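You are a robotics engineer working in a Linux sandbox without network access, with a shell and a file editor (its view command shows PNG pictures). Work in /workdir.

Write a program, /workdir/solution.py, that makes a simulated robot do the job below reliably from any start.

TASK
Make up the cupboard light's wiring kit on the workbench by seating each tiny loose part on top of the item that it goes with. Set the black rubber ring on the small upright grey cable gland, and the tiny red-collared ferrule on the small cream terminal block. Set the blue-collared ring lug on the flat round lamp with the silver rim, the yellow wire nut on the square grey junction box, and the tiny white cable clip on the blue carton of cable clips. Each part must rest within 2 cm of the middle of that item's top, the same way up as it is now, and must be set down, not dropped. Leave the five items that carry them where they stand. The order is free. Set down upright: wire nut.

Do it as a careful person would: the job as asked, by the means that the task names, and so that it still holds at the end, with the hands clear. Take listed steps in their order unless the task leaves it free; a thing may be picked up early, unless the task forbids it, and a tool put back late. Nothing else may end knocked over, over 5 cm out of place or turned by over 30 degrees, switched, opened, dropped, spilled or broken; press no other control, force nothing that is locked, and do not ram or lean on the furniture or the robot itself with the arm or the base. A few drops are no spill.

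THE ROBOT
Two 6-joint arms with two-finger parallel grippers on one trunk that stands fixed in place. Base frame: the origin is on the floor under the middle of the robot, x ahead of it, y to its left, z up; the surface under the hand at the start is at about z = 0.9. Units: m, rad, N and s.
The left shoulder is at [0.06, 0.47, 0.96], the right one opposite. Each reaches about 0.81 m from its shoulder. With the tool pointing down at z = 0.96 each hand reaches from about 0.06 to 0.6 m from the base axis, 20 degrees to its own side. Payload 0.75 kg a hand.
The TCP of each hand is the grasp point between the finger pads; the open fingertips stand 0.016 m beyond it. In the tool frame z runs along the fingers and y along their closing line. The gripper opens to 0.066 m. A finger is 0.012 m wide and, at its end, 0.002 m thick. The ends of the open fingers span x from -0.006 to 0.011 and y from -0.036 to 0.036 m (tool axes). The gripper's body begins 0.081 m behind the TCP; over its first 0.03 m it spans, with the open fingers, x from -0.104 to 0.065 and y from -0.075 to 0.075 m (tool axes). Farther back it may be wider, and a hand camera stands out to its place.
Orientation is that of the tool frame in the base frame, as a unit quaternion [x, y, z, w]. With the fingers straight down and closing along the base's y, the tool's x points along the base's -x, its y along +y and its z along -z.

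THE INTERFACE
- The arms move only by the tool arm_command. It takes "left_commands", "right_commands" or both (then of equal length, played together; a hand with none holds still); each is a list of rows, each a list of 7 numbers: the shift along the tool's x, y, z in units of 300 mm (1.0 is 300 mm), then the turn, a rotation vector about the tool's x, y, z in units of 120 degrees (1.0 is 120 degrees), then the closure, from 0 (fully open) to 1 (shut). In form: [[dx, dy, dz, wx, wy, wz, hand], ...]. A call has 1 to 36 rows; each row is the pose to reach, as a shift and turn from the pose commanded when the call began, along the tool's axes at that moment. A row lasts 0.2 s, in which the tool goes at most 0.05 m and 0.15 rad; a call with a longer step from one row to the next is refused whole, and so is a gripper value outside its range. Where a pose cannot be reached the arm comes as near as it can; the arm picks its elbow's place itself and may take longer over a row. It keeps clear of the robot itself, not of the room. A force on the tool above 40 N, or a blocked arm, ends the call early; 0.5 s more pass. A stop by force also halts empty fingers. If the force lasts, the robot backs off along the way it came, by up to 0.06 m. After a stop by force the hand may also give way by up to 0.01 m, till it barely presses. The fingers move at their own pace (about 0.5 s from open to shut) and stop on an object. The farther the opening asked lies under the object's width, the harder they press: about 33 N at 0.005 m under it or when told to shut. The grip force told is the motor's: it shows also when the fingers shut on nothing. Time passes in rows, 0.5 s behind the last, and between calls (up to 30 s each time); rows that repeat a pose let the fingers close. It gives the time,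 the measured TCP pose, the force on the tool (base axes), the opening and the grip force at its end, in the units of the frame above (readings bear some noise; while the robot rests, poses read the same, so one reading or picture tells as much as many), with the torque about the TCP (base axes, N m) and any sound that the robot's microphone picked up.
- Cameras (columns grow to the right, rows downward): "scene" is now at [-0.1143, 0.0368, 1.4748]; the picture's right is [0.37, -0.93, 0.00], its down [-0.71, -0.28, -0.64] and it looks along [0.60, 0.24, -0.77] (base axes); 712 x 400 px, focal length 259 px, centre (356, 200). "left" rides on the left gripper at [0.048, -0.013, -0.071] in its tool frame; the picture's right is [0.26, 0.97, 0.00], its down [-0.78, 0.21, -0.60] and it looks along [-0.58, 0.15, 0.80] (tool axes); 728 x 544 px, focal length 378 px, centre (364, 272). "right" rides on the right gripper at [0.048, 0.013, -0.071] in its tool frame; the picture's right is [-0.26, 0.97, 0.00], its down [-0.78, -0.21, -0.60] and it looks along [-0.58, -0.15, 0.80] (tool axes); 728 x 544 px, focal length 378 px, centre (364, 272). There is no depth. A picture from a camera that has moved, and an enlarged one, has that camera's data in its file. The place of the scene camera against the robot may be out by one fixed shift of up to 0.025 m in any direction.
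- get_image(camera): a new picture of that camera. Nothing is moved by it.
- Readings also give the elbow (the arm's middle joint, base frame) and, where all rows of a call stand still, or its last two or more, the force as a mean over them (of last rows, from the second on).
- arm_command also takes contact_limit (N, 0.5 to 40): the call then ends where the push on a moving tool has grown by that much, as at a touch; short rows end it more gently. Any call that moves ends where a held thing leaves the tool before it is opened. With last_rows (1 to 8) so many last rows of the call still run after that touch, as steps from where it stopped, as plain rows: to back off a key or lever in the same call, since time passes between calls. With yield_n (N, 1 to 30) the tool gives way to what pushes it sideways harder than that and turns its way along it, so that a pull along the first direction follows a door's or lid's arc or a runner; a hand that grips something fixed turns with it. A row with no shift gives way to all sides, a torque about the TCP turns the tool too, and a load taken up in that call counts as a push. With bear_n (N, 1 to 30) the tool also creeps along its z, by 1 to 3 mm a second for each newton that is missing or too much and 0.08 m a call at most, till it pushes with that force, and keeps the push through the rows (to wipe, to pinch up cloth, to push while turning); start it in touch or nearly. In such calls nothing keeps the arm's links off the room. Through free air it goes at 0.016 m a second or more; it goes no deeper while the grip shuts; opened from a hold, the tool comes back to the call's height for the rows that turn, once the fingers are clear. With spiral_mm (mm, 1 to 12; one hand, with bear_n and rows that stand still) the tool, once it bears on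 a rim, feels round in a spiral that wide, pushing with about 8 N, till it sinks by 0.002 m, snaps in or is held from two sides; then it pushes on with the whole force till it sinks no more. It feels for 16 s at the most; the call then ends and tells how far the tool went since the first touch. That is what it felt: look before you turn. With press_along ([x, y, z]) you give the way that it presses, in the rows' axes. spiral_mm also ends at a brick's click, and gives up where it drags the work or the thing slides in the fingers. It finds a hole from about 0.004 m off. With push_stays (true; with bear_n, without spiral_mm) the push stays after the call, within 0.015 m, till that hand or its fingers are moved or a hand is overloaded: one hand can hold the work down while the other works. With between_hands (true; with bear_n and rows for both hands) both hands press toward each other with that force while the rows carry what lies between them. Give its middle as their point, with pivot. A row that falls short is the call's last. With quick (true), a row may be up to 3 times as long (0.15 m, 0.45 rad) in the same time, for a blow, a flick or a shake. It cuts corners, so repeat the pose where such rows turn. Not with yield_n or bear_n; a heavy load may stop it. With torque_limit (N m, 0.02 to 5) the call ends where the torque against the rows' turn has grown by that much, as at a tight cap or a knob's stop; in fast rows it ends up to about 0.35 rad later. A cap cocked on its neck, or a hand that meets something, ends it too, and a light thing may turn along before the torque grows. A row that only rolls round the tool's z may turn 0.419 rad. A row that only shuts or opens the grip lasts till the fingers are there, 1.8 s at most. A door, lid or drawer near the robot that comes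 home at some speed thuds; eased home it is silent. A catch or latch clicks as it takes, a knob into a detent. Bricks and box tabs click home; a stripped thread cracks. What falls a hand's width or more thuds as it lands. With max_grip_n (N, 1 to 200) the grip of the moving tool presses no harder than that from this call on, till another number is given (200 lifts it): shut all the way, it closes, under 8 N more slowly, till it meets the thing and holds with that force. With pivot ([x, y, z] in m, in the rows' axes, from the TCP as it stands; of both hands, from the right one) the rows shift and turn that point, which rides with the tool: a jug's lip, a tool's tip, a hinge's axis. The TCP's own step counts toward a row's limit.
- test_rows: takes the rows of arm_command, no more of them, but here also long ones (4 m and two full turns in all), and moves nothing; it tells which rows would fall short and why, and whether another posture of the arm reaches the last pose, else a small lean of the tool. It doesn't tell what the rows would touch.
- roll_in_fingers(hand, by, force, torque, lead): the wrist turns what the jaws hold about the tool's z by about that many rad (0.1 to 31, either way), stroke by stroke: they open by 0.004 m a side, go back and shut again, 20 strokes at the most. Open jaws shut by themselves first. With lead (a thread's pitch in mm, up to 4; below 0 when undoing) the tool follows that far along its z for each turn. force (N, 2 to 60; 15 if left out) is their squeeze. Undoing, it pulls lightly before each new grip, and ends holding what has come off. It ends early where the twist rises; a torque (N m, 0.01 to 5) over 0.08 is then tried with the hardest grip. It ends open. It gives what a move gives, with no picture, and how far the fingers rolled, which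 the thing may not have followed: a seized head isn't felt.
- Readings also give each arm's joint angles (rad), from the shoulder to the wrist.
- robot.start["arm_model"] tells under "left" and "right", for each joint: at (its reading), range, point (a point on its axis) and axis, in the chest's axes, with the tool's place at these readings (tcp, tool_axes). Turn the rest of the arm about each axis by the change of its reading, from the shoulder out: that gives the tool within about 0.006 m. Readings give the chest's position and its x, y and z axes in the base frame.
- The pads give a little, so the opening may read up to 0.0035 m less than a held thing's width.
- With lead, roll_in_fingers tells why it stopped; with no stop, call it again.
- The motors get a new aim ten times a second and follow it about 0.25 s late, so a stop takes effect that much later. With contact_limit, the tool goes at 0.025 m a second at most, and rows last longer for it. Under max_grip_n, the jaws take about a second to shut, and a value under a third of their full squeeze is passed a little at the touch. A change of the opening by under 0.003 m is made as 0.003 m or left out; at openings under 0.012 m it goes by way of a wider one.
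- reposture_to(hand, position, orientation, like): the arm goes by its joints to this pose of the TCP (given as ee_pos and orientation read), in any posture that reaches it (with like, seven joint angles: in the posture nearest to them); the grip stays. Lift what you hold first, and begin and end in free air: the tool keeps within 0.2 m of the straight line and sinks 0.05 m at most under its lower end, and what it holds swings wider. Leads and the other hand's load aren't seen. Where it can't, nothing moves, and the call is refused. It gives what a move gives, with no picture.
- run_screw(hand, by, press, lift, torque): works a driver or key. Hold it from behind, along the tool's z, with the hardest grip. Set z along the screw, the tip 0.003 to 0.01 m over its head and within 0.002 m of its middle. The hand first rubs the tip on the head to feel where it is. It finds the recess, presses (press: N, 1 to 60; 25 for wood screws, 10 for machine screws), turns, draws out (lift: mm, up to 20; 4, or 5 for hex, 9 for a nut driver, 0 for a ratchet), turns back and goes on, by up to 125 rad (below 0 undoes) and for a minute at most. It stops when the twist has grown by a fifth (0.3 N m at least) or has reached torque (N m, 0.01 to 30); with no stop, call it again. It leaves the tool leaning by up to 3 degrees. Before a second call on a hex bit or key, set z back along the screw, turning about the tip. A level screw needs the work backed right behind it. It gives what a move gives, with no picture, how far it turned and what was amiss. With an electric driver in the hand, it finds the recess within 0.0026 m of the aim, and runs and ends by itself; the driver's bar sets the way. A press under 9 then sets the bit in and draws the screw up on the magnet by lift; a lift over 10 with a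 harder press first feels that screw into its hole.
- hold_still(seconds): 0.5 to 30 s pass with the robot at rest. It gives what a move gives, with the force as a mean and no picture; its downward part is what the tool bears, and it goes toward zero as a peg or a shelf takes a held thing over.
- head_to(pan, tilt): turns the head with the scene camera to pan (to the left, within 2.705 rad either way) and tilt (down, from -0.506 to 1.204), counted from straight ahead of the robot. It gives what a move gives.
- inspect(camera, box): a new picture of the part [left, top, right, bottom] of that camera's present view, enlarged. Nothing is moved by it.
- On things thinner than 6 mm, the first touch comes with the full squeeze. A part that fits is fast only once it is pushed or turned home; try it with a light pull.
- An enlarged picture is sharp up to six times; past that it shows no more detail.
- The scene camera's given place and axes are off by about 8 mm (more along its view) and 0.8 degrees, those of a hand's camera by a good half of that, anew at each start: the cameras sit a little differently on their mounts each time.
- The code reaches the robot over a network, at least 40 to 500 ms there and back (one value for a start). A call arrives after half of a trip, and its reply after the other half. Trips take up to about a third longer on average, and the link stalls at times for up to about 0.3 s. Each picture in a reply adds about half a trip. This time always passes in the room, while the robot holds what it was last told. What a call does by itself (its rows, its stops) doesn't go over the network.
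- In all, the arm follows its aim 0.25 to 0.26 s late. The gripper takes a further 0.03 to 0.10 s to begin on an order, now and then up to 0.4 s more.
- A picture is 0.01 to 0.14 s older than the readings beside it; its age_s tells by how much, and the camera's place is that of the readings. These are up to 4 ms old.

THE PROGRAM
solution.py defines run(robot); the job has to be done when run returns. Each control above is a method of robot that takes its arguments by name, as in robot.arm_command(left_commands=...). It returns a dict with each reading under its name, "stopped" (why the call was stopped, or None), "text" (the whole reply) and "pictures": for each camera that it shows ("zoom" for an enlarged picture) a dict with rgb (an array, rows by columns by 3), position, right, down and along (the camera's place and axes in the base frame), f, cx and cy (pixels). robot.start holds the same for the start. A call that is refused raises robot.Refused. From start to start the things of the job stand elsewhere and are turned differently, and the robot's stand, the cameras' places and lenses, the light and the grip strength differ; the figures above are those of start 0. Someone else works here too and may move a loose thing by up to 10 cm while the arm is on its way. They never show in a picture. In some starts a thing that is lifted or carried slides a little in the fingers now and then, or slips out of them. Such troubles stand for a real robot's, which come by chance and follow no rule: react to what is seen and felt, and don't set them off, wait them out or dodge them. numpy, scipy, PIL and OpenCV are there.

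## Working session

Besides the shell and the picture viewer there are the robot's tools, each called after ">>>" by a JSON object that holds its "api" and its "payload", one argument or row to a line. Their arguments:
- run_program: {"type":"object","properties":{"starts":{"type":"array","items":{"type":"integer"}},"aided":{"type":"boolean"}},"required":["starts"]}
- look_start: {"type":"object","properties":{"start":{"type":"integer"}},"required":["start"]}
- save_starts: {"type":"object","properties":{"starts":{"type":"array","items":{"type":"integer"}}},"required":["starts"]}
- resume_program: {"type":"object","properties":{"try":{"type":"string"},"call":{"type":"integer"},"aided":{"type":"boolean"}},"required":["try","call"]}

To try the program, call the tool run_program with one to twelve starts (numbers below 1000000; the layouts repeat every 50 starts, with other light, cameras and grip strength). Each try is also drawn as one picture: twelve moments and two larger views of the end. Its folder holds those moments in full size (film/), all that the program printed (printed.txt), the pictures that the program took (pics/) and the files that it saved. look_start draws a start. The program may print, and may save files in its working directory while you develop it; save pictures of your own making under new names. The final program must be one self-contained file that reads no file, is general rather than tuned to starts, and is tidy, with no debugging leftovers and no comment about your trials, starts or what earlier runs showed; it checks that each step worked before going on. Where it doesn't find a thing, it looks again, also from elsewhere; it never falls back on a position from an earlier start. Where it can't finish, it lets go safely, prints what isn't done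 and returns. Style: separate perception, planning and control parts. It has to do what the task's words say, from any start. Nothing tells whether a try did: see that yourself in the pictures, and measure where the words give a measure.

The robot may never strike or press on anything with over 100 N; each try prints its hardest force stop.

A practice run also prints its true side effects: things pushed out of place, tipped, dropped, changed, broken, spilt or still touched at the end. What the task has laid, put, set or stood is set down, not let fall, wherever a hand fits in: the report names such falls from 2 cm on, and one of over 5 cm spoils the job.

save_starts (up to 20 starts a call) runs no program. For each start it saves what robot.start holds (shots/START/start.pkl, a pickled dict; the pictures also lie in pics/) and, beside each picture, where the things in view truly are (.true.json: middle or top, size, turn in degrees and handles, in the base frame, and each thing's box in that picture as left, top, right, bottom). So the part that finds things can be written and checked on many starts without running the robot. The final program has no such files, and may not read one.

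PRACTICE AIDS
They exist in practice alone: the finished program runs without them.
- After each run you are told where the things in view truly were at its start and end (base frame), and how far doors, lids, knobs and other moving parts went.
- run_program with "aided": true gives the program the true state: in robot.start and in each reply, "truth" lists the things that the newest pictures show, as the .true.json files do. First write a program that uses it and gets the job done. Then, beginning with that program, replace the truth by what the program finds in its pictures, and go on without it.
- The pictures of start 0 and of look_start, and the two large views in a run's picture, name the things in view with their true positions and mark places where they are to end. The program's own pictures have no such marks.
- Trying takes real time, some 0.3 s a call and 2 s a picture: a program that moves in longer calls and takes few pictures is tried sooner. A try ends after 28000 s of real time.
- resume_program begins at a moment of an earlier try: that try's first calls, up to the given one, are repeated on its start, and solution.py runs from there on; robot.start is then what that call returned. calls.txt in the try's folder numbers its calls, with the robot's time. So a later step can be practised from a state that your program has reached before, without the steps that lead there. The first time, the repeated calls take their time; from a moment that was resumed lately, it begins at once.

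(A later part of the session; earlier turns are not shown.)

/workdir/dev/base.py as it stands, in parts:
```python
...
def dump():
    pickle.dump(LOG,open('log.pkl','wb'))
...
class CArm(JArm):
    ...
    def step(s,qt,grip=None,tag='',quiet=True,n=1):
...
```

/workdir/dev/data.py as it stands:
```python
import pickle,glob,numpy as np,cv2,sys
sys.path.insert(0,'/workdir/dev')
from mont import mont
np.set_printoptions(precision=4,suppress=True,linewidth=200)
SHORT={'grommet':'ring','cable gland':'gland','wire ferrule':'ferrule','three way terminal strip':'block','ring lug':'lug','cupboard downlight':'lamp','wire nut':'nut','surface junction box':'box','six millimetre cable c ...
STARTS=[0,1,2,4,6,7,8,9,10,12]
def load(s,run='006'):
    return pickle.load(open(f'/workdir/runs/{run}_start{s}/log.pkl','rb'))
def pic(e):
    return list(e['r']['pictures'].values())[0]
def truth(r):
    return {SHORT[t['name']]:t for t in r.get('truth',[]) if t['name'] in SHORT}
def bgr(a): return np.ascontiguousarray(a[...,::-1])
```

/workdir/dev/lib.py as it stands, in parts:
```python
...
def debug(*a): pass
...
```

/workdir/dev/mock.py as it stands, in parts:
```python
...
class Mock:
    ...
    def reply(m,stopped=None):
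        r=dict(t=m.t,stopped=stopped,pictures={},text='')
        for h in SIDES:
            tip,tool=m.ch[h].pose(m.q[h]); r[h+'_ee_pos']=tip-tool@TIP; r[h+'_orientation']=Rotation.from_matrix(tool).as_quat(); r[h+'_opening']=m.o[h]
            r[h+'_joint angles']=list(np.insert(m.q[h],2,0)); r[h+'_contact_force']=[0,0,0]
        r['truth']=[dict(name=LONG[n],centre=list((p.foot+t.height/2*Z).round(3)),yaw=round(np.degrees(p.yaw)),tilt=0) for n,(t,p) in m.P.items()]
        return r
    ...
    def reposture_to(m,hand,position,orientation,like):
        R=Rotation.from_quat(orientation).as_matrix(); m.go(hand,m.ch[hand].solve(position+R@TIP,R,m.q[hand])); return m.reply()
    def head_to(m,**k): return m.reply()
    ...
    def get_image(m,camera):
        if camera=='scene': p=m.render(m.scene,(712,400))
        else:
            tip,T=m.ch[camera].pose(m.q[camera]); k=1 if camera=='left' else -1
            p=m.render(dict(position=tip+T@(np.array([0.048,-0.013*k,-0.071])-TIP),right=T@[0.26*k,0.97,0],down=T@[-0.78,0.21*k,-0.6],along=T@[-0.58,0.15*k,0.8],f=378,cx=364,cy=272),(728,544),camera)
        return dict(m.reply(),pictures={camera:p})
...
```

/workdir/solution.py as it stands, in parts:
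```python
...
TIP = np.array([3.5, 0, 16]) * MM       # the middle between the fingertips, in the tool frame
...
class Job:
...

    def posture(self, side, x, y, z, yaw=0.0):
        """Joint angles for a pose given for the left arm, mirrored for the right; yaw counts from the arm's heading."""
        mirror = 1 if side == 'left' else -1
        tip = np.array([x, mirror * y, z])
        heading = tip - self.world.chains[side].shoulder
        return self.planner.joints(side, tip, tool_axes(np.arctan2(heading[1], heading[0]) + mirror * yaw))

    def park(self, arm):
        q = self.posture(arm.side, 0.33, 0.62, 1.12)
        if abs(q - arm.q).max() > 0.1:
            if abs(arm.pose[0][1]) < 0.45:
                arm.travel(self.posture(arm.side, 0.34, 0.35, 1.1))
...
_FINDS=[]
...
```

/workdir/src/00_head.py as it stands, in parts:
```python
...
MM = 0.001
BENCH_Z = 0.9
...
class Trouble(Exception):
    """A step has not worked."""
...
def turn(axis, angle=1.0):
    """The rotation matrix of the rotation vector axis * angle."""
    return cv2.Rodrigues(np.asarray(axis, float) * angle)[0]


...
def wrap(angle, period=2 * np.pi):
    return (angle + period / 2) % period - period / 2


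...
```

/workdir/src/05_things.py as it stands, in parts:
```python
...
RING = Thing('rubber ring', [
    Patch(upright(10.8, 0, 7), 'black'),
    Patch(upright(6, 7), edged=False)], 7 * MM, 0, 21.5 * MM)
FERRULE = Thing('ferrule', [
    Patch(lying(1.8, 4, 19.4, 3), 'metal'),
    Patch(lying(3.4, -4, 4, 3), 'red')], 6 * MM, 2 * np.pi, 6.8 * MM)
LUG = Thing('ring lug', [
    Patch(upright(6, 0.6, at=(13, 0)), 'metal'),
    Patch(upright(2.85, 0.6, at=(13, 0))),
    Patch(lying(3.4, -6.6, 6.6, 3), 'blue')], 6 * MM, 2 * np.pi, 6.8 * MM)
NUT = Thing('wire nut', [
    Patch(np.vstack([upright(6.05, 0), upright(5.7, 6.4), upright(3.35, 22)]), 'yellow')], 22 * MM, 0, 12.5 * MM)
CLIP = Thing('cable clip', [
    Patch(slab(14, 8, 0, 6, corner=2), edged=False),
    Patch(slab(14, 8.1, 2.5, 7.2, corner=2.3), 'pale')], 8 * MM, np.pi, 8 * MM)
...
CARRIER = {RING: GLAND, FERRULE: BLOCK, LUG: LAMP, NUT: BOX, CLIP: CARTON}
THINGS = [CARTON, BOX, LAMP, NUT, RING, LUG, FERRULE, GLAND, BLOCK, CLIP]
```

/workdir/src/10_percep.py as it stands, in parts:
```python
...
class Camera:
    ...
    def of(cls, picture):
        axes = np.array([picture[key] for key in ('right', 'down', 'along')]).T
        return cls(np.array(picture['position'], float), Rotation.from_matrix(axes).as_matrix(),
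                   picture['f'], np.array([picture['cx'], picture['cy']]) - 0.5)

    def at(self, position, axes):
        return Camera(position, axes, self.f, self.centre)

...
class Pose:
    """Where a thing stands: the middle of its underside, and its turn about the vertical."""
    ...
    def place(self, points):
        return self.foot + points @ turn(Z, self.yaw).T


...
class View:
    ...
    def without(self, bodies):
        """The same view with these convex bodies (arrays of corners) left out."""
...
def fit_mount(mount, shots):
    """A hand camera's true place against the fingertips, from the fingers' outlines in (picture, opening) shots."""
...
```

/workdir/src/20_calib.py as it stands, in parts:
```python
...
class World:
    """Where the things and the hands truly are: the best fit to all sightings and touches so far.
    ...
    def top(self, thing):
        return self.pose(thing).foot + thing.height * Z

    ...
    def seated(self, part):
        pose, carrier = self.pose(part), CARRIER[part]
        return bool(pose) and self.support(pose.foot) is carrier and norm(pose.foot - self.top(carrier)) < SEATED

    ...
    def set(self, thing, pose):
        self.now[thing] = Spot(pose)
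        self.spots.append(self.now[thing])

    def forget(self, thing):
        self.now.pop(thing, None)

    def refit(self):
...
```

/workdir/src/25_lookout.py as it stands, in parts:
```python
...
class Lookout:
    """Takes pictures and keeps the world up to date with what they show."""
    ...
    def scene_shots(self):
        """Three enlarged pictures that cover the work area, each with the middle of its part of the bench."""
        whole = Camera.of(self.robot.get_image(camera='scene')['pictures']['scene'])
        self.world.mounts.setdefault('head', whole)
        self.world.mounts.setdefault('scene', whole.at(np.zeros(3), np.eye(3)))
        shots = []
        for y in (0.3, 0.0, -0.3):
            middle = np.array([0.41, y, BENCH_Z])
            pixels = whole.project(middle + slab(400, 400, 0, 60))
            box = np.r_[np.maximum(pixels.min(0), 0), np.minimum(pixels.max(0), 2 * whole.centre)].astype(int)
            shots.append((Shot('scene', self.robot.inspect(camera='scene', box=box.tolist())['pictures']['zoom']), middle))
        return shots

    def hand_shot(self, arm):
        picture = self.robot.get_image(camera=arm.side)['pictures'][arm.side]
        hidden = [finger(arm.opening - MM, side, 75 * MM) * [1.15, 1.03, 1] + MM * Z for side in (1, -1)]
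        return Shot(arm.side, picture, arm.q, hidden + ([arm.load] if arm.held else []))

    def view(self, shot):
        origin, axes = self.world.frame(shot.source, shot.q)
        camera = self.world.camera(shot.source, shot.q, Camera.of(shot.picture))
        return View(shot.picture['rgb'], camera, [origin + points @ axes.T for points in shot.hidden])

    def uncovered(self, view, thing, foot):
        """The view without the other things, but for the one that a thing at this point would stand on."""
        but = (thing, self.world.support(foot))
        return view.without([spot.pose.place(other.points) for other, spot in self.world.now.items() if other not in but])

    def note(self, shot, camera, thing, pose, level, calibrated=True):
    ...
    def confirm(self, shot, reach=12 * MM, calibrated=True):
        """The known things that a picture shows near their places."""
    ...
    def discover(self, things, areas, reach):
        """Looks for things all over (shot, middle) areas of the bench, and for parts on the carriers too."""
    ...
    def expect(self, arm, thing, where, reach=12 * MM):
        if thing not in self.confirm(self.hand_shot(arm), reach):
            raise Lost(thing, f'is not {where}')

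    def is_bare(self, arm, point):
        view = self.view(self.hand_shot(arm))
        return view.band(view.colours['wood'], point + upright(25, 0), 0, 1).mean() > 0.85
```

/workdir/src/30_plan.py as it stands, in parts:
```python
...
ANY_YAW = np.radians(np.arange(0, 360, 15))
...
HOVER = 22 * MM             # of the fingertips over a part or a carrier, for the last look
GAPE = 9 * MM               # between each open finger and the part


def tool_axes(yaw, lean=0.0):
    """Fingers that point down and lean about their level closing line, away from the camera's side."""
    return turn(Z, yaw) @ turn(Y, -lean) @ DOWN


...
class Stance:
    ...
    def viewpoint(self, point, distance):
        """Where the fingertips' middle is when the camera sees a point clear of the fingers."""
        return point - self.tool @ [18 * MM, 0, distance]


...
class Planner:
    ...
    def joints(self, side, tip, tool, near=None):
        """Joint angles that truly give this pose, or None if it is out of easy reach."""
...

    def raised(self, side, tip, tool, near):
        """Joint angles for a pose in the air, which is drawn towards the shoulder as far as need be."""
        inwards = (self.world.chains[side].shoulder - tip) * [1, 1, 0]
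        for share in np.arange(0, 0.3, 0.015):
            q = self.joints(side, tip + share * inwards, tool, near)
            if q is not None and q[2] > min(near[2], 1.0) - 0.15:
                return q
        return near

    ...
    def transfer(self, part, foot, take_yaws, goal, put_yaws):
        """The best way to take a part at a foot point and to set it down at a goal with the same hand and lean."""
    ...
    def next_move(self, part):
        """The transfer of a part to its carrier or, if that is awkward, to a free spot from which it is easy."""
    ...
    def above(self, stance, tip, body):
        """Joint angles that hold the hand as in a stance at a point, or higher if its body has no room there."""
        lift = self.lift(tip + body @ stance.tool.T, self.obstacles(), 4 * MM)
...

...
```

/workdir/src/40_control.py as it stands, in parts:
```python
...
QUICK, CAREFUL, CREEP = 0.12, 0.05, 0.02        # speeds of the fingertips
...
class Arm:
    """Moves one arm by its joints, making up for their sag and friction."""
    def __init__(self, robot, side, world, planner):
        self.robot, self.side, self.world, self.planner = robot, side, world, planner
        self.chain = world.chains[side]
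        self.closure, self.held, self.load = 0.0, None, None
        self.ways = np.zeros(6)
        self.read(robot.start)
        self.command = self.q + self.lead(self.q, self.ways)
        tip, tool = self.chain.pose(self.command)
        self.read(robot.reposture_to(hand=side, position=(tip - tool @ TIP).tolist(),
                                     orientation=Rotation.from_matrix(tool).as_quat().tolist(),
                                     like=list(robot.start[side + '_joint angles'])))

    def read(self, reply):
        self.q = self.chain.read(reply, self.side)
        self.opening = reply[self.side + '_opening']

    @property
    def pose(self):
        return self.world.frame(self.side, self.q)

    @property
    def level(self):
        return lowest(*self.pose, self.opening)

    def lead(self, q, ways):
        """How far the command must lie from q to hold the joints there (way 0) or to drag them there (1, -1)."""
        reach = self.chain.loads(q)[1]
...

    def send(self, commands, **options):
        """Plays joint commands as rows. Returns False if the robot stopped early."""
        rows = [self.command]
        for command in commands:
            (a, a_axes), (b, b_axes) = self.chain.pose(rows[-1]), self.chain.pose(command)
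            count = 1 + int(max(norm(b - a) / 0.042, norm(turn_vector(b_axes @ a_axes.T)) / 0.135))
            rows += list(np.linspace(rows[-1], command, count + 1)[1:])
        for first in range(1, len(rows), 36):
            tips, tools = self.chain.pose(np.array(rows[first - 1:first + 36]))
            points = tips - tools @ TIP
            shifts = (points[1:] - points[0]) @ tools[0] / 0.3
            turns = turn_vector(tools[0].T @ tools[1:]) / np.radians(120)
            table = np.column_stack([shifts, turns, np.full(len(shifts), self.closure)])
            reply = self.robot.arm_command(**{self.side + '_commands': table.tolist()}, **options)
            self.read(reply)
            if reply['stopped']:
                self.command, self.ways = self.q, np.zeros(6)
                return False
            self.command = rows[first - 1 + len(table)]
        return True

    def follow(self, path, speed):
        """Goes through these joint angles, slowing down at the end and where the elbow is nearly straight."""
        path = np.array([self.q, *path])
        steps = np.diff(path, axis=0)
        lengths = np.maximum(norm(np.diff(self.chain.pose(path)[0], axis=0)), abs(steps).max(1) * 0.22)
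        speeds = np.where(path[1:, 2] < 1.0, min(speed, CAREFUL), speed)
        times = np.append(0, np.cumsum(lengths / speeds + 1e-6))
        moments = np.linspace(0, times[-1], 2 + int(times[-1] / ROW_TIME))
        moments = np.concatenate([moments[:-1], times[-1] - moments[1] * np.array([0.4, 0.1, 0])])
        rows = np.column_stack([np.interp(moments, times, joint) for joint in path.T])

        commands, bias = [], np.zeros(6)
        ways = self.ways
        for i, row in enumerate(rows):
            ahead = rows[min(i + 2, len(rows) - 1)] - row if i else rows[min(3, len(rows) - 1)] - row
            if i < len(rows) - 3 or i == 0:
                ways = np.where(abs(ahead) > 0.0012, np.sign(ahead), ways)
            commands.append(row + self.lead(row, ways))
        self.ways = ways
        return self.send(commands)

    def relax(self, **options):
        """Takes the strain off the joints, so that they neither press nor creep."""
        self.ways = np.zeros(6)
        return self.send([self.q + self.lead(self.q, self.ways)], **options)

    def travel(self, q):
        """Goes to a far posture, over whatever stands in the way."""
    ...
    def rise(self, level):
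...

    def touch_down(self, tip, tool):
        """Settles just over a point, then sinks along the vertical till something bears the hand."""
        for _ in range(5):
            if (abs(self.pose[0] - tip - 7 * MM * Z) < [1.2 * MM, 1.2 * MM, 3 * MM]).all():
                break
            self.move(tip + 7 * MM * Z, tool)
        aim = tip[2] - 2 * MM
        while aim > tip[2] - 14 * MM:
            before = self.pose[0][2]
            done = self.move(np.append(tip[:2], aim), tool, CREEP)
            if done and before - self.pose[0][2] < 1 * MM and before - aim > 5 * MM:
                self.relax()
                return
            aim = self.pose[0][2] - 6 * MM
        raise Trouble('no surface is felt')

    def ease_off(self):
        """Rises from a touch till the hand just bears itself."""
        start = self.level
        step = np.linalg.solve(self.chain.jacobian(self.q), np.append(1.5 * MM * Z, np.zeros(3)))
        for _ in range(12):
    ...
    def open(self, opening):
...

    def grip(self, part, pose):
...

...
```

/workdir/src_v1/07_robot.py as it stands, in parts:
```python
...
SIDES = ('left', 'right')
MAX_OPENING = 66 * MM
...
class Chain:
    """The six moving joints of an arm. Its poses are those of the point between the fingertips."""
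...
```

View /workdir/pics/m.png

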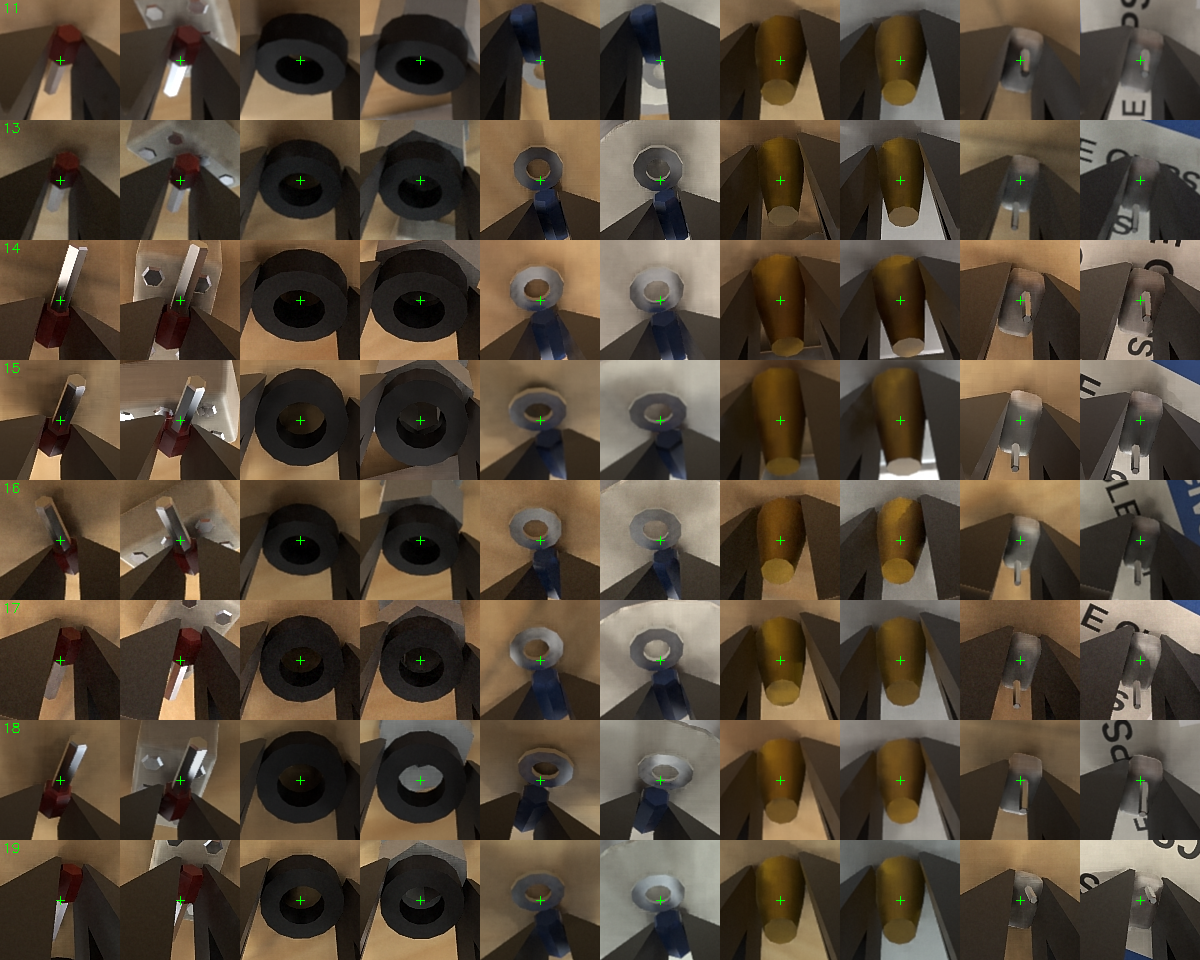

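```bash
cd /workdir && cp -r src src_v2 && python - <<'EOF'
import re
def sub(f,a,b,n=1):
    s=open(f).read(); assert s.count(a)>=1,(f,a); open(f,'w').write(s.replace(a,b) if n==0 else s.replace(a,b,n))
for f in ('10_percep','25_lookout'):
    p=f'src/{f}.py'; s=open(p).read()
    s=''.join(l for l in s.splitlines(True) if not re.match(r'\s*debug(_find)?\(',l)); open(p,'w').write(s)

c='src/40_control.py'
sub(c,'''        commands, bias = [], np.zeros(6)
        ways = self.ways
        for i, row in enumerate(rows):
            ahead = rows[min(i + 2, len(rows) - 1)] - row if i else rows[min(3, len(rows) - 1)] - row
            if i < len(rows) - 3 or i == 0:
                ways = np.where(abs(ahead) > 0.0012, np.sign(ahead), ways)
            commands.append(row + self.lead(row, ways))
        self.ways = ways
        return self.send(commands)

    def relax(self, **options):
        """Takes the strain off the joints, so that they neither press nor creep."""
        self.ways = np.zeros(6)
        return self.send([self.q + self.lead(self.q, self.ways)], **options)
''','''        commands = []
        for i, row in enumerate(rows):
            if i < len(rows) - 3:
                ahead = rows[max(i + 2, 3)] - row
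                self.ways = np.where(abs(ahead) > 0.0012, np.sign(ahead), self.ways)
            commands.append(row + self.lead(row, self.ways))
        return self.send(commands)

    def relax(self):
        """Slowly takes the strain off the joints, so that they neither press nor creep."""
        self.ways = np.zeros(6)
        self.send(np.linspace(self.command, self.q + self.lead(self.q, self.ways), 6)[1:])
''')
sub(c,'''        aim = tip[2] - 2 * MM
        while aim > tip[2] - 14 * MM:
            before = self.pose[0][2]
            done = self.move(np.append(tip[:2], aim), tool, CREEP)
            if done and before - self.pose[0][2] < 1 * MM and before - aim > 5 * MM:
                self.relax()
                return
            aim = self.pose[0][2] - 6 * MM
        raise Trouble('no surface is felt')
''','''        aim = tip[2] - 2 * MM
        for _ in range(10):
            before = self.pose[0][2]
            done = self.move(np.append(tip[:2], aim), tool, CREEP)
            after = self.pose[0][2]
            if done and before - after < MM and before - aim > 5 * MM:
                self.relax()
                if self.pose[0][2] < after + 1.2 * MM:
                    return
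            aim = self.pose[0][2] - 6 * MM
            if aim < tip[2] - 14 * MM:
                break
        raise Trouble('no surface is felt')
''')

l='src/25_lookout.py'
sub(l,'''        but = (thing, self.world.support(foot))
        return view.without([spot.pose.place(other.points) for other, spot in self.world.now.items() if other not in but])
''','''        others = [other for other in self.world.now if other not in (thing, self.world.support(foot))]
        return view.without([self.world.pose(other).place(other.points + MM * np.sign(other.points)) for other in others])
''')
EOF
cat > src/50_job.py <<'EOF'
# ======================================================================================
# The job
# ======================================================================================

ORDER = (FERRULE, RING, LUG, NUT, CLIP)
TRIES = 6                   # for each part


@dataclass
class Grasp:
    """How the hand stood when it took a part, and where the part was."""
    stance: Stance
    pose: Pose


class Job:
    def __init__(self, robot):
        self.robot = robot
        self.world = World({side: Chain(robot.start, side) for side in SIDES})
        self.lookout = Lookout(robot, self.world)
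        self.planner = Planner(self.world)
        self.arms = {side: Arm(robot, side, self.world, self.planner) for side in SIDES}
        self.grasp = None

    # ---- getting ready and looking round

    def park(self, arm):
        q = self.planner.posture(arm.side, 0.33, 0.62, 1.12)
        if abs(q - arm.q).max() > 0.1:
            if abs(arm.pose[0][1]) < 0.45:
                arm.travel(self.planner.posture(arm.side, 0.34, 0.35, 1.1))
            arm.travel(q)

    def calibrate(self, arm):
        """Finds where a hand's camera sits, from its fingers, and how the arm errs, from the things on the bench."""
        shots, openings = [], []
        for (*place, opening) in CALIBRATION_POSES:
            arm.open(opening)
            arm.travel(self.planner.posture(arm.side, *place))
            shots.append(self.lookout.hand_shot(arm))
            openings.append(arm.opening)
            if len(shots) >= 3 and self.lookout.find_mount(shots[-3:], openings[-3:]):
                break
        else:
            raise Trouble(f'the {arm.side} camera does not show its fingers clearly')
        for shot in shots:
            self.lookout.confirm(shot, 55 * MM, calibrated=False)

    def ready(self, side):
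        """One arm, calibrated, with the other one out of its way."""
        for other in self.arms.values():
            if other.side != side:
                self.park(other)
        if side not in self.world.mounts:
            self.calibrate(self.arms[side])
        return self.arms[side]

    def survey(self):
        """Looks over the bench with the scene camera. Returns the things that it shows where they were."""
        for arm in self.arms.values():
            self.park(arm)
        areas = self.lookout.scene_shots()
        seen = set().union(*(self.lookout.confirm(shot) for shot, _ in areas))
        done = [thing for part in ORDER if self.world.seated(part) for thing in (part, CARRIER[part])]
        self.lookout.discover([thing for thing in THINGS if thing not in seen and thing not in done], areas, 0.2)
        return seen

    def sweep(self):
        """Looks for the missing things with the hands' cameras, from many places."""
        for side, (x, y) in product(SIDES, SWEEP_PLACES):
            missing = [thing for thing in THINGS if thing not in self.world.now]
            if missing:
                arm = self.ready(side)
                arm.open(MAX_OPENING)
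                arm.travel(self.planner.posture(side, x, y, 1.05))
                self.lookout.discover(missing, [(self.lookout.hand_shot(arm), np.append(arm.pose[0][:2], BENCH_Z))], 0.15)

    # ---- handling

    def hover(self, arm, stance, tip):
        arm.travel(self.planner.above(stance, tip, arm.body))

    def take(self, arm, part, stance):
        """Closes in on a part look by look, feels for the surface beside it, grips it and lifts it."""
        arm.open(part.width + 2 * GAPE)
        for height, reach in ((60 * MM, 25 * MM), (HOVER + part.height / 2, 12 * MM)):
            self.hover(arm, stance, stance.tip(self.world.pose(part).foot, height))
            self.lookout.expect(arm, part, 'where it was', reach)
        for _ in range(5):
            pose = self.world.pose(part)
            if part.symmetry:
                stance.yaw += wrap(pose.yaw - stance.yaw, np.pi)
            arm.touch_down(stance.tip(pose.foot), stance.tool)
            if abs(arm.level - pose.foot[2]) < 4 * MM:
                self.world.touches[arm.side].append((arm.q, arm.opening, pose.foot[2]))
                self.world.refit()
            self.lookout.expect(arm, part, 'between the fingers')
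            miss = (stance.tip(self.world.pose(part).foot) - arm.pose[0]) @ turn(Z, stance.yaw)
            if (abs(miss) < [2 * MM, 1.5 * MM, 2 * MM]).all():
                break
            arm.move(arm.pose[0] + 6 * MM * Z, stance.tool)
        else:
            raise Trouble(f'the fingers do not get round the {part.name}')
        self.grasp = Grasp(stance, self.world.pose(part))
        arm.grip(part, self.grasp.pose)
        self.world.forget(part)
        arm.move(arm.pose[0] + 15 * MM * Z, stance.tool)

    def put(self, arm, stance, goal):
        """Sets the held part down by touch, lets go and looks whether it is there."""
        part = arm.held
        self.hover(arm, stance, stance.tip(goal, HOVER))
        arm.touch_down(stance.tip(goal), stance.tool)
        arm.ease_off()
        self.world.set(part, Pose(goal + (arm.pose[0] - stance.tip(goal)) * [1, 1, 0],
                                  self.grasp.pose.yaw + stance.yaw - self.grasp.stance.yaw))
        arm.open(part.width + 2 * GAPE)
        arm.move(arm.pose[0] + (part.height + 15 * MM) * Z, stance.tool)
        self.lookout.expect(arm, part, 'where it was set down')

    def is_free(self, arm, stance, spot):
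        self.hover(arm, stance, stance.viewpoint(spot, 50 * MM))
        return self.lookout.is_bare(arm, spot)

    def seat(self, part):
        """Brings a part to its carrier, or to a spot from which it can go there."""
        self.sweep()
        move, carrier = self.planner.next_move(part), CARRIER[part]
        direct = self.world.support(move.goal) is carrier
        arm = self.ready(move.take.side)
        self.take(arm, part, move.take)
        if direct:
            self.hover(arm, move.put, move.put.viewpoint(self.world.top(carrier), 40 * MM))
            self.lookout.expect(arm, carrier, 'where it was', 20 * MM)
        elif not self.is_free(arm, move.put, move.goal):
            raise Trouble(f'the spot for the {part.name} is not free')
        self.put(arm, move.put, self.world.top(carrier) if direct else move.goal)

    # ---- checking and mending

    def review(self, latest):
        """Makes sure that the parts which were seated before the latest one still are, from close by if need be."""
        seen = self.survey()
        for part in ORDER:
            if self.world.seated(part) and part not in seen and part is not latest:
                foot = self.world.pose(part).foot
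                stance = self.planner.transfer(part, foot, ANY_YAW, foot, ANY_YAW).take
                if stance:
                    arm = self.ready(stance.side)
                    arm.open(part.width + 2 * GAPE)
                    self.hover(arm, stance, stance.tip(foot, part.height + 15 * MM))
                    self.lookout.expect(arm, part, 'where it was set down')

    def clear_hands(self):
        """Lifts the hands, sets down what they hold on a free spot or else where it came from, and parks them."""
        for arm in self.arms.values():
            arm.rise(BENCH_Z + 80 * MM)
            if arm.held:
                asides = self.planner.asides(arm.side, arm.q, arm.held, self.grasp.stance.lean)
                free = (aside for aside in asides if self.is_free(arm, *aside))
                self.put(arm, *next(free, (self.grasp.stance, self.grasp.pose.foot)))
        for arm in self.arms.values():
            self.park(arm)

    def attempt(self, step, *arguments, times=1):
        """Runs a step till it works, so many times at most, and tells whether it has."""
        for _ in range(times):
            try:
                step(*arguments)
                return True
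            except (Trouble, self.robot.Refused) as trouble:
                print(f'Trouble: {trouble}.')
                if isinstance(trouble, Lost):
                    self.world.forget(trouble.thing)
        return False

    def work(self):
        self.attempt(self.survey, times=3)
        tries = dict.fromkeys(ORDER, 0)
        while pending := [part for part in ORDER if not self.world.seated(part) and tries[part] < TRIES]:
            part = min(pending, key=lambda other: tries[other] // 2)
            tries[part] += 1
            worked = self.attempt(self.seat, part)
            if worked and all(map(self.world.seated, pending)):
                worked = self.attempt(self.review, part)
            if not worked and not (self.attempt(self.clear_hands, times=3) and self.attempt(self.survey, times=3)):
                break
        self.attempt(self.clear_hands, times=3)
        for part in ORDER:
            if not self.world.seated(part):
                print(f'Not done: the {part.name} is not on the {CARRIER[part].name}.')


def run(robot):
    Job(robot).work()
EOF
python - <<'EOF'
def sub(f,a,b):
    s=open(f).read(); assert s.count(a)==1,(f,a); open(f,'w').write(s.replace(a,b))
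p='/workdir/src/30_plan.py'
sub(p,'''GAPE = 9 * MM               # between each open finger and the part
''','''GAPE = 9 * MM               # between each open finger and the part

# For the left arm; they are mirrored for the right. A calibration pose is x, y, z, yaw and the opening.
CALIBRATION_POSES = ((0.36, 0.25, 1.08, 0.0, 66 * MM), (0.36, 0.15, 1.08, -1.2, 20 * MM), (0.42, 0.2, 1.06, 2.0, 45 * MM),
                     (0.44, 0.35, 1.04, 0.6, 66 * MM), (0.44, 0.25, 1.04, -0.6, 20 * MM), (0.38, 0.1, 1.04, 0.6, 45 * MM))
SWEEP_PLACES = ((0.3, 0.35), (0.44, 0.35), (0.44, 0.2), (0.3, 0.2), (0.28, 0.05), (0.38, 0.05))
''')
sub(p,'''    def raised(self, side, tip, tool, near):''','''    def posture(self, side, x, y, z, yaw=0.0):
        """Joint angles for a pose given for the left arm, mirrored for the right; yaw counts from the arm's heading."""
        mirror = 1 if side == 'left' else -1
        tip = np.array([x, mirror * y, z])
        heading = tip - self.world.chains[side].shoulder
        q = self.joints(side, tip, tool_axes(np.arctan2(heading[1], heading[0]) + mirror * yaw))
        if q is None:
            raise Trouble('the pose is out of reach')
        return q

    def raised(self, side, tip, tool, near):''')
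l='/workdir/src/25_lookout.py'
sub(l,'''        whole = Camera.of(self.robot.get_image(camera='scene')['pictures']['scene'])
        self.world.mounts.setdefault('head', whole)
''','''        if 'head' not in self.world.mounts:
            self.robot.head_to(pan=0.0, tilt=0.8)
        whole = Camera.of(self.robot.get_image(camera='scene')['pictures']['scene'])
        self.world.mounts.setdefault('head', whole)
''')
sub(l,'''    def view(self, shot):''','''    def find_mount(self, shots, openings):
        """Enters a hand camera's place against the fingertips into the world, if these pictures tell it."""
        side, camera = shots[0].source, Camera.of(shots[0].picture)
        tip, tool = self.world.chains[side].pose(shots[0].q)
        told = camera.at((camera.position - tip) @ tool, tool.T @ camera.axes)
        mount, support = fit_mount(told, [(shot.picture['rgb'], opening) for shot, opening in zip(shots, openings)])
        if support > 28:
            self.world.mounts[side] = mount
        return side in self.world.mounts

    def view(self, shot):''')
EOF
cat dev/mock.py | head -150; grep -h mount runs/0[01][0189]_*/debug.txt | awk '{print $4}' | sort -n | head -5
```

```text
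"""A crude stand-in for the robot, to test the program's logic offline: mock.py layout [events]"""
import sys,glob,pickle,os,numpy as np,cv2
sys.path.insert(0,'/workdir'); sys.path.insert(0,'/workdir/dev')
import solution as S
from solution import *
from data import truth,SHORT
import json
TH=dict(ring=RING,ferrule=FERRULE,lug=LUG,nut=NUT,clip=CLIP,gland=GLAND,block=BLOCK,lamp=LAMP,box=BOX,carton=CARTON)
LONG={v:k for k,v in SHORT.items()}
COL={'pale':(200,198,190),'metal':(170,170,170),'blue':(40,70,150),'red':(170,35,30),'yellow':(215,170,20),'dark':(50,50,50),'black':(22,22,22),None:(130,125,115)}
def layout(s):
    st=pickle.load(open(f'/workdir/shots/{s}/start.pkl','rb')); T={}
    for f in glob.glob(f'/workdir/shots/{s}/pics/*.true.json'):
        d=json.load(open(f)); d=d if isinstance(d,list) else d.get('things',d); T.update(truth(dict(truth=d)))
    return st,T
class Mock:
    class Refused(Exception): pass
    def __init__(m,s,events=()):
        m.start,T=layout(s); m.events=list(events); m.t=0; m.n=0
        m.P={n:[TH[n],Pose(np.array([*t['centre'][:2],0.9]),np.radians(t['yaw']))] for n,t in T.items()}
        for n,xy in dict(lug=(0.33,-0.1),ferrule=(0.3,0.0),nut=(0.32,-0.28),clip=(0.3,0.3),ring=(0.3,0.15),box=(0.47,-0.3),lamp=(0.47,-0.15)).items():
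            m.P.setdefault(n,[TH[n],Pose(np.array([*xy,0.9]),1.0)])
        m.ch={h:Chain(m.start,h) for h in SIDES}; m.q={h:m.ch[h].read(m.start,h) for h in SIDES}; m.c=dict(m.q); m.o=dict.fromkeys(SIDES,0.066); m.held=dict.fromkeys(SIDES)
        L=pickle.load(open('/workdir/runs/007_start1/log.pkl','rb'))['log']
        m.scene=[e for e in L if e['name']=='get_image'][0]['r']['pictures']['scene']
    def reply(m,stopped=None):
        r=dict(t=m.t,stopped=stopped,pictures={},text='')
        for h in SIDES:
            tip,tool=m.ch[h].pose(m.q[h]); r[h+'_ee_pos']=tip-tool@TIP; r[h+'_orientation']=Rotation.from_matrix(tool).as_quat(); r[h+'_opening']=m.o[h]
            r[h+'_joint angles']=list(np.insert(m.q[h],2,0)); r[h+'_contact_force']=[0,0,0]
        r['truth']=[dict(name=LONG[n],centre=list((p.foot+t.height/2*Z).round(3)),yaw=round(np.degrees(p.yaw)),tilt=0) for n,(t,p) in m.P.items()]
        return r
    def floor(m,xy):
        return max([0.9]+[p.foot[2]+t.height for t,p in m.P.values() if t in CARRIER.values() and outside(hull(p.place(t.points)[:,:2]),xy[None])[0]<0])
    def go(m,h,c):
        ch=m.ch[h]; m.c[h]=c; q=m.q[h]; reach=ch.loads(q)[1]
        sag=np.array([0,-1-46*reach,-6,0,0,0])/1000; fr=np.array([3.8,5.6+31*reach,9.5,2,5.3,5.3])/1000
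        q=np.clip(q,c-sag-fr,c-sag+fr); tip,tool=ch.pose(q); gap=lowest(tip,tool,m.o[h])-m.floor(tip[:2])
        if gap<-0.012: print('   MOCK: COLLISION',tip)
        if gap<0: q=ch.solve(tip-gap*Z,tool,q)
        m.q[h]=q; tip,tool=ch.pose(q); m.t+=0.2
        for n,(t,p) in m.P.items():
            pts=tip+hand_points(m.o[h])[:-5]@tool.T
            if not (m.held[h] and m.held[h][0]==n) and np.maximum(outside(hull(p.place(t.points)[:,:2]),pts[:,:2]),pts[:,2]-p.foot[2]-t.height).min()<-0.002 and m.o[h]>0.015: print('   MOCK: hits',n)
        for ev in list(m.events):
            k,n,*a=ev.split(':'); p=m.P[n][1]
            if k=='move' and norm(tip-p.foot)<0.13 and (n in('ring','ferrule','lug','nut','clip') or m.held[h]): p.foot=p.foot+[float(a[0]),float(a[1]),0]; m.events.remove(ev)
            if k=='slip' and m.held[h] and m.held[h][0]==n and norm(tip-m.held[h][3])>float(a[0]):
                m.events.remove(ev); m.held[h]=None; p.foot=np.append(p.foot[:2],m.floor(p.foot[:2])); m.o[h]=0; m.c[h]=q
                if len(a)>1: m.P[n][0]=getattr(S,a[1])
                return 'slip'
        if m.held[h]:
            n,off,dy,_=m.held[h]; m.P[n][1]=Pose(tip+tool@off,np.arctan2(-tool[0,1],tool[1,1])+dy)
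    def arm_command(m,**kw):
        h='left' if 'left_commands' in kw else 'right'; ch=m.ch[h]; tip,tool=ch.pose(m.c[h]); p0=tip-tool@TIP; rows=np.array(kw[h+'_commands']); assert len(rows)<=36
        d=np.diff(np.vstack([np.zeros(7),rows]),axis=0); assert norm(d[:,:3]).max()*0.3<=0.05
        for r in rows:
            R=tool@turn(r[3:6]*np.radians(120)); c=ch.solve(p0+tool@r[:3]*0.3+R@TIP,R,m.c[h])
            stop=m.go(h,c)
            if stop: return m.reply(stop)
            want=(1-r[6])*0.066; t,T=ch.pose(m.q[h])
            if m.held[h] and want>m.o[h]:
                n=m.held[h][0]; p=m.P[n][1]; p.foot=np.append(p.foot[:2],m.floor(p.foot[:2])); m.held[h]=None
                if m.P[n][0] is not TH[n]: m.P[n][0]=TH[n]
            if not m.held[h]:
                for n,(th,p) in m.P.items():
                    off=(p.foot-t)@T
                    if th.width and want<th.width<m.o[h] and abs(off[0])<0.008 and abs(off[1])<m.o[h]/2 and abs(off[2])<0.006:
                        off[1]=0; m.held[h]=(n,off,p.yaw-np.arctan2(-T[0,1],T[1,1]),t); want=th.width-0.0005
                m.o[h]=want
        m.t+=0.5; return m.reply()
    def reposture_to(m,hand,position,orientation,like):
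        R=Rotation.from_quat(orientation).as_matrix(); m.go(hand,m.ch[hand].solve(position+R@TIP,R,m.q[hand])); return m.reply()
    def head_to(m,**k): return m.reply()
    def hold_still(m,**k): return m.reply()
    def render(m,pic,size,h=None):
        cam=Camera.of(pic); im=np.empty((size[1],size[0],3),np.uint8); im[:]=(200,160,105)
        for t,p in sorted(m.P.values(),key=lambda a:(a[1].foot[2]>0.905,-norm(a[1].foot-cam.position))):
            for i,pa in enumerate(t.patches):
                P=p.place(pa.points)
                if cam.depth(P).min()>0.02: paint(im,cam.project(P),(200,160,105) if pa.colour is None and t in(RING,LUG) else (200,198,190) if t is CLIP and p.foot[2]>0.95 else COL[pa.colour])
            if t is CARTON:
                for x in range(-40,40,4): paint(im,cam.project(p.place(slab(1.2,7,55,at=(x,0)))),(30,30,30))
        if h:
            tip,tool=m.ch[h].pose(m.q[h])
            for s in(1,-1): paint(im,cam.project(tip+finger(m.o[h],s,0.07)@tool.T),(25,25,25))
        return dict(pic,rgb=cv2.GaussianBlur(im,(0,0),0.6))
    def get_image(m,camera):
        if camera=='scene': p=m.render(m.scene,(712,400))
        else:
            tip,T=m.ch[camera].pose(m.q[camera]); k=1 if camera=='left' else -1
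            p=m.render(dict(position=tip+T@(np.array([0.048,-0.013*k,-0.071])-TIP),right=T@[0.26*k,0.97,0],down=T@[-0.78,0.21*k,-0.6],along=T@[-0.58,0.15*k,0.8],f=378,cx=364,cy=272),(728,544),camera)
        return dict(m.reply(),pictures={camera:p})
    def inspect(m,camera,box):
        k=min(6,900/(box[2]-box[0])); s=m.scene
        p=m.render(dict(s,f=s['f']*k,cx=(s['cx']-box[0])*k,cy=(s['cy']-box[1])*k),(int((box[2]-box[0])*k),int((box[3]-box[1])*k)))
        return dict(m.reply(),pictures={'zoom':p})
if __name__=='__main__':
    os.makedirs('/tmp/mock%d'%os.getpid(),exist_ok=True); os.chdir('/tmp/mock%d'%os.getpid())
    m=Mock(int(sys.argv[1]),[a for a in sys.argv[2:] if ':' in a]); S.run(m)
    print(''.join(l for l in open('debug.txt') if '-v' in sys.argv or not any(k in l for k in('truth','touch','miss','eased','blot','gripped','discover','mount'))))
    print({n:((m.P[n][1].foot-m.P[c][1].foot-TH[c].height*Z)*1000).round().tolist() for n,c in dict(ring='gland',ferrule='block',lug='lamp',nut='box',clip='carton').items()})
40.67
41.67
46.17
47.50
47.50
```

```bash
cd /workdir && python - <<'EOF'
def sub(f,a,b):
    s=open(f).read(); assert s.count(a)==1,(f,a); open(f,'w').write(s.replace(a,b))
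c='/workdir/src/40_control.py'
sub(c,'''        self.ways = np.zeros(6)
        self.read(robot.start)
        self.command = self.q + self.lead(self.q, self.ways)
        tip, tool = self.chain.pose(self.command)
        self.read(robot.reposture_to(hand=side, position=(tip - tool @ TIP).tolist(),
                                     orientation=Rotation.from_matrix(tool).as_quat().tolist(),
                                     like=list(robot.start[side + '_joint angles'])))

    def read(self, reply):
        self.q = self.chain.read(reply, self.side)
        self.opening = reply[self.side + '_opening']
''','''        self.read(robot.start)
        self.anchor()

    def read(self, reply):
        self.q = self.chain.read(reply, self.side)
        self.opening = reply[self.side + '_opening']

    def anchor(self):
        """Commands the arm to where it is, so that the command from which rows count is known."""
        self.ways = np.zeros(6)
        self.command = self.q + self.lead(self.q, self.ways)
        tip, tool = self.chain.pose(self.command)
        try:
            self.read(self.robot.reposture_to(hand=self.side, position=(tip - tool @ TIP).tolist(),
                                              orientation=Rotation.from_matrix(tool).as_quat().tolist(),
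                                              like=np.insert(self.command, 2, 0).tolist()))
        except self.robot.Refused:
            self.command = self.q
''')
sub(c,'''                self.command, self.ways = self.q, np.zeros(6)
                return False''','''                self.anchor()
                return False''')
EOF
cat > dev/hook.py <<'EOF'


# ---------------------------------------------------------------- development hook
import pickle as _pk, traceback as _tb, time as _time, builtins as _bi
np.set_printoptions(precision=1, suppress=True, linewidth=200)
_FAULTS = []
_LOG = []; _LINES = []; _FINDS = []; _STATE = dict(call=0, t=0, truth={})
_SHORT={'grommet':'ring','cable gland':'gland','wire ferrule':'ferrule','three way terminal strip':'block','ring lug':'lug','cupboard downlight':'lamp','wire nut':'nut','surface junction box':'box','six millimetre cable clip':'clip','cable clip box':'carton'}
def debug(*a):
    _LINES.append('[%d %.0fs] ' % (_STATE['call'], _STATE['t']) + ' '.join('%.2f' % x if isinstance(x, (float, np.floating)) else str(x) for x in a))
def print(*a): debug('PRINT', *a); _bi.print(*a)
class _Spy:
    def __init__(s, robot): s.r = robot; s.start = robot.start; s.Refused = robot.Refused
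    def __getattr__(s, name):
        f = getattr(s.r, name)
        def call(**kw):
            if name == 'arm_command' and _STATE.pop('stop', None): kw['contact_limit'] = 0.5
            r = f(**kw); _STATE['call'] += 1; _STATE['t'] = r.get('t', _STATE['t'])
            keep = {k: v for k, v in r.items() if k not in ('pictures', 'truth', 'text')}
            keep['pictures'] = {k: {a: b for a, b in p.items() if a != 'rgb'} for k, p in r.get('pictures', {}).items()}
            T = {_SHORT[t['name']]: t for t in r.get('truth', []) if t['name'] in _SHORT}; keep['truth'] = T
            ch = []
            for n, t in T.items():
                o = _STATE['truth'].get(n); v = (*t['centre'], t['yaw'], t['tilt'])
                if o and (max(abs(a - b) for a, b in zip(o[:3], v[:3])) > 0.0011 or abs(o[3] - v[3]) > 2 or abs(o[4] - v[4]) > 2): ch.append('%s %s' % (n, ' '.join('%g' % x for x in v)))
                _STATE['truth'][n] = v
            if ch: debug('    truth:', '; '.join(ch))
            if r.get('stopped'): debug('STOP', r['stopped'])
            e = dict(name=name, call=_STATE['call'], r=keep, kw={k: v for k, v in kw.items() if 'commands' not in k})
            if r.get('pictures') and 'job' in _STATE:
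                j = _STATE['job']; a = j.arms.get(kw.get('camera')) if hasattr(j, 'arms') else None
                e.update(errors={k: v.copy() for k, v in j.world.errors.items()}, mounts={k: v.__dict__ for k, v in j.world.mounts.items()},
                         now={t.name: (sp.pose.foot, sp.pose.yaw) for t, sp in j.world.now.items()})
                if a: e.update(q=a.q, opening=a.opening, held=a.held and a.held.name, load=a.load)
            _LOG.append(e)
            return r
        return call
def _wrap(owner, name):
    def deco(g):
        f = getattr(owner, name) if owner else globals()[name]
        w = lambda *a, **k: g(f, *a, **k)
        setattr(owner, name, w) if owner else globals().__setitem__(name, w)
    return deco
def _fault(kind, thing):
    key = kind + ':' + thing.name.split()[-1]
    if key in _FAULTS: _FAULTS.remove(key); debug('FAULT', key); return True
@_wrap(Arm, 'follow')
def _(f, s, path, speed):
    if s.held and speed == QUICK and len(path) > 3:
        if _fault('drop', s.held):
            f(s, path[:len(path) // 2], speed); s.closure = 0.55; s.send([s.command]); s.closure = 1.0; s.send([s.command] * 6); return False
        if _fault('stop', s.held): _STATE['stop'] = True
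    q0, c0, w0 = s.q, s.command, s.ways
    r = f(s, path, speed)
    _LOG.append(dict(name='follow', side=s.side, q0=q0, c0=c0, w0=w0, qt=np.array(path[-1]), q=s.q, c=s.command, w=s.ways, speed=speed, n=len(path), done=r, call=_STATE['call']))
    return r
@_wrap(Job, '__init__')
def _(f, s, robot): f(s, robot); _STATE['job'] = s
@_wrap(Job, 'take')
def _(f, s, arm, part, stance):
    f(s, arm, part, stance)
    carrier = CARRIER.get(part)
    if carrier and _fault('moved', carrier):
        pose = s.world.pose(carrier); s.world.set(carrier, Pose(pose.foot + [-0.045, 0.03, 0], pose.yaw))
@_wrap(Planner, 'next_move')
def _(f, s, part):
    m = f(s, part)
    debug('PART' if s.world.support(m.goal) else 'RELAY', part.name, round(m.cost, 2), *['%s%d q%.1f' % (t.side[0], round(np.degrees(t.lean)), t.q[2]) for t in (m.take, m.put)])
    return m
@_wrap(None, 'fit_mount')
def _(f, *a): r = f(*a); debug('mount', r[1]); return r
@_wrap(Arm, 'touch_down')
def _(f, s, tip, tool):
    f(s, tip, tool); _STATE['tip'] = tip; debug('PT' if s.held else 'T', (s.pose[0] - tip) / MM)
@_wrap(Arm, 'ease_off')
def _(f, s):
    if _PICS: _STATE['job'].lookout.hand_shot(s)
    f(s); debug('E', (s.pose[0] - _STATE['tip']) / MM)
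@_wrap(Arm, 'grip')
def _(f, s, *a):
    try: f(s, *a)
    finally: debug('G', s.opening / MM)
    if _PICS: _STATE['job'].lookout.hand_shot(s)
@_wrap(None, 'recognise')
def _(f, view, thing, *a):
    r = f(view, thing, *a); _FINDS.append((_STATE['call'], thing.name, (r.quality, r.shown, r.pose.foot, r.pose.yaw))); return r
@_wrap(Job, 'survey')
def _(f, s):
    r = f(s); debug('survey unseen', [t.name for t in THINGS if t not in r], 'missing', [t.name for t in THINGS if t not in s.world.now]); return r
@_wrap(World, 'set')
def _(f, s, thing, pose): f(s, thing, pose); debug('    set', thing.name, pose.foot / MM)
_PICS = False
_run = run
def run(robot):
    t0 = _time.process_time()
    try: _run(_Spy(robot))
    except Exception: _LINES.append(_tb.format_exc()); _bi.print(_tb.format_exc()[-500:])
    finally:
        debug('end cpu', _time.process_time() - t0)
        open('debug.txt', 'w').write('\n'.join(_LINES) + '\n')
        _pk.dump(dict(start={k: v for k, v in robot.start.items() if k != 'pictures'}, log=_LOG, finds=_FINDS), open('log.pkl', 'wb'))
EOF
cat > dev/build.sh <<'EOF'
#!/bin/sh
# build.sh [extra python line]
cd /workdir && cat src/*.py dev/hook.py > solution.py && echo "$1" >> solution.py && python -c "import solution"
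EOF
cat > dev/dbg.sh <<'EOF'
#!/bin/sh
# dbg.sh run : short digest of a try
for d in /workdir/runs/$1; do echo "== $d"; grep -v -E "truth:|    set|mount" $d/debug.txt | sed -E 's/^\[([0-9]+) [0-9]+s\]/\1/; s/ +/ /g' | tr '\n' '|' | sed -E 's/\|([0-9]+ (PART [a-z]|RELAY|PRINT|end))/\n\1/g'; echo; done
EOF
sed -i "s/('truth','touch','miss','eased','blot','gripped','discover','mount')/('truth','] T ','] PT ','] E ','] G ','    set','mount')/" dev/mock.py
sh dev/build.sh && export OMP_NUM_THREADS=1 OPENBLAS_NUM_THREADS=1 && (python dev/mock.py 1 slip:lug:0.04 move:gland:0.03:0.07 & python dev/mock.py 10 move:nut:-0.05:0.04 slip:clip:0.05; wait)
```

```text
Trouble: the cable gland is not where it was.
Trouble: the ring lug is not in the fingers.
[11 14s] survey unseen ['carton of clips', 'junction box', 'lamp', 'wire nut', 'rubber ring', 'ring lug', 'ferrule', 'cable gland', 'terminal block', 'cable clip'] missing []
[11 14s] PART ferrule 0.57 l0 q1.1 l0 q1.1
[46 75s] PART rubber ring 0.00 l0 q1.3 l0 q1.2
[60 93s] PRINT Trouble: the cable gland is not where it was.
[80 116s] survey unseen ['cable gland', 'terminal block'] missing []
[80 116s] PART rubber ring 0.00 l0 q1.1 l0 q1.3
[105 149s] PART ring lug 0.31 r18 q1.7 r18 q1.0
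[129 189s] STOP slip
[130 189s] PRINT Trouble: the ring lug is not in the fingers.
[137 198s] survey unseen ['ring lug', 'cable gland', 'terminal block'] missing []
[137 198s] PART ring lug 0.30 r18 q1.7 r18 q1.0
[162 232s] PART wire nut 0.00 r0 q1.1 r0 q1.4
[187 265s] PART cable clip 0.01 l0 q2.2 l0 q1.7
[220 309s] survey unseen ['cable gland', 'terminal block', 'cable clip'] missing []
[220 309s] end cpu 35.47

{'ring': [-2.0, 1.0, 0.0], 'ferrule': [-1.0, 1.0, 0.0], 'lug': [-1.0, -2.0, 0.0], 'nut': [-2.0, -1.0, 0.0], 'clip': [-2.0, 1.0, 0.0]}
Trouble: the wire nut is not where it was.
Trouble: the cable clip is not in the fingers.
[11 15s] survey unseen ['carton of clips', 'junction box', 'lamp', 'wire nut', 'rubber ring', 'ring lug', 'ferrule', 'cable gland', 'terminal block', 'cable clip'] missing []
[11 15s] RELAY ferrule 1.53 r0 q1.3 r0 q1.1
[45 66s] PART ferrule 0.70 l32 q1.2 l32 q1.0
[82 126s] PART rubber ring 0.70 l25 q1.5 l25 q0.8
[107 158s] PART ring lug 0.19 r-10 q1.5 r-10 q1.1
[134 200s] PART wire nut 0.11 r10 q2.0 r10 q1.8
[137 205s] PRINT Trouble: the wire nut is not where it was.
[144 213s] survey unseen ['wire nut', 'cable gland', 'terminal block'] missing []
[144 213s] PART wire nut 0.07 r10 q2.2 r10 q1.8
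[170 245s] PART cable clip 0.07 l0 q1.4 l0 q1.3
[185 269s] STOP slip
[186 269s] PRINT Trouble: the cable clip is not in the fingers.
[193 278s] survey unseen ['cable gland', 'terminal block', 'cable clip'] missing []
[193 278s] PART cable clip 0.13 l10 q1.4 l10 q1.4
[224 316s] survey unseen ['cable gland', 'terminal block', 'cable clip'] missing []
[224 316s] end cpu 52.05

{'ring': [-1.0, 1.0, 0.0], 'ferrule': [-1.0, 0.0, 0.0], 'lug': [-1.0, -2.0, 0.0], 'nut': [-2.0, -1.0, 0.0], 'clip': [-1.0, 1.0, 0.0]}
```

```bash
cd /workdir && sh dev/build.sh "_FAULTS += ['drop:ferrule','drop:ring','drop:lug','drop:nut','drop:clip']" && tail -2 solution.py
```

```text
        _pk.dump(dict(start={k: v for k, v in robot.start.items() if k != 'pictures'}, log=_LOG, finds=_FINDS), open('log.pkl', 'wb'))
_FAULTS += ['drop:ferrule','drop:ring','drop:lug','drop:nut','drop:clip']
```

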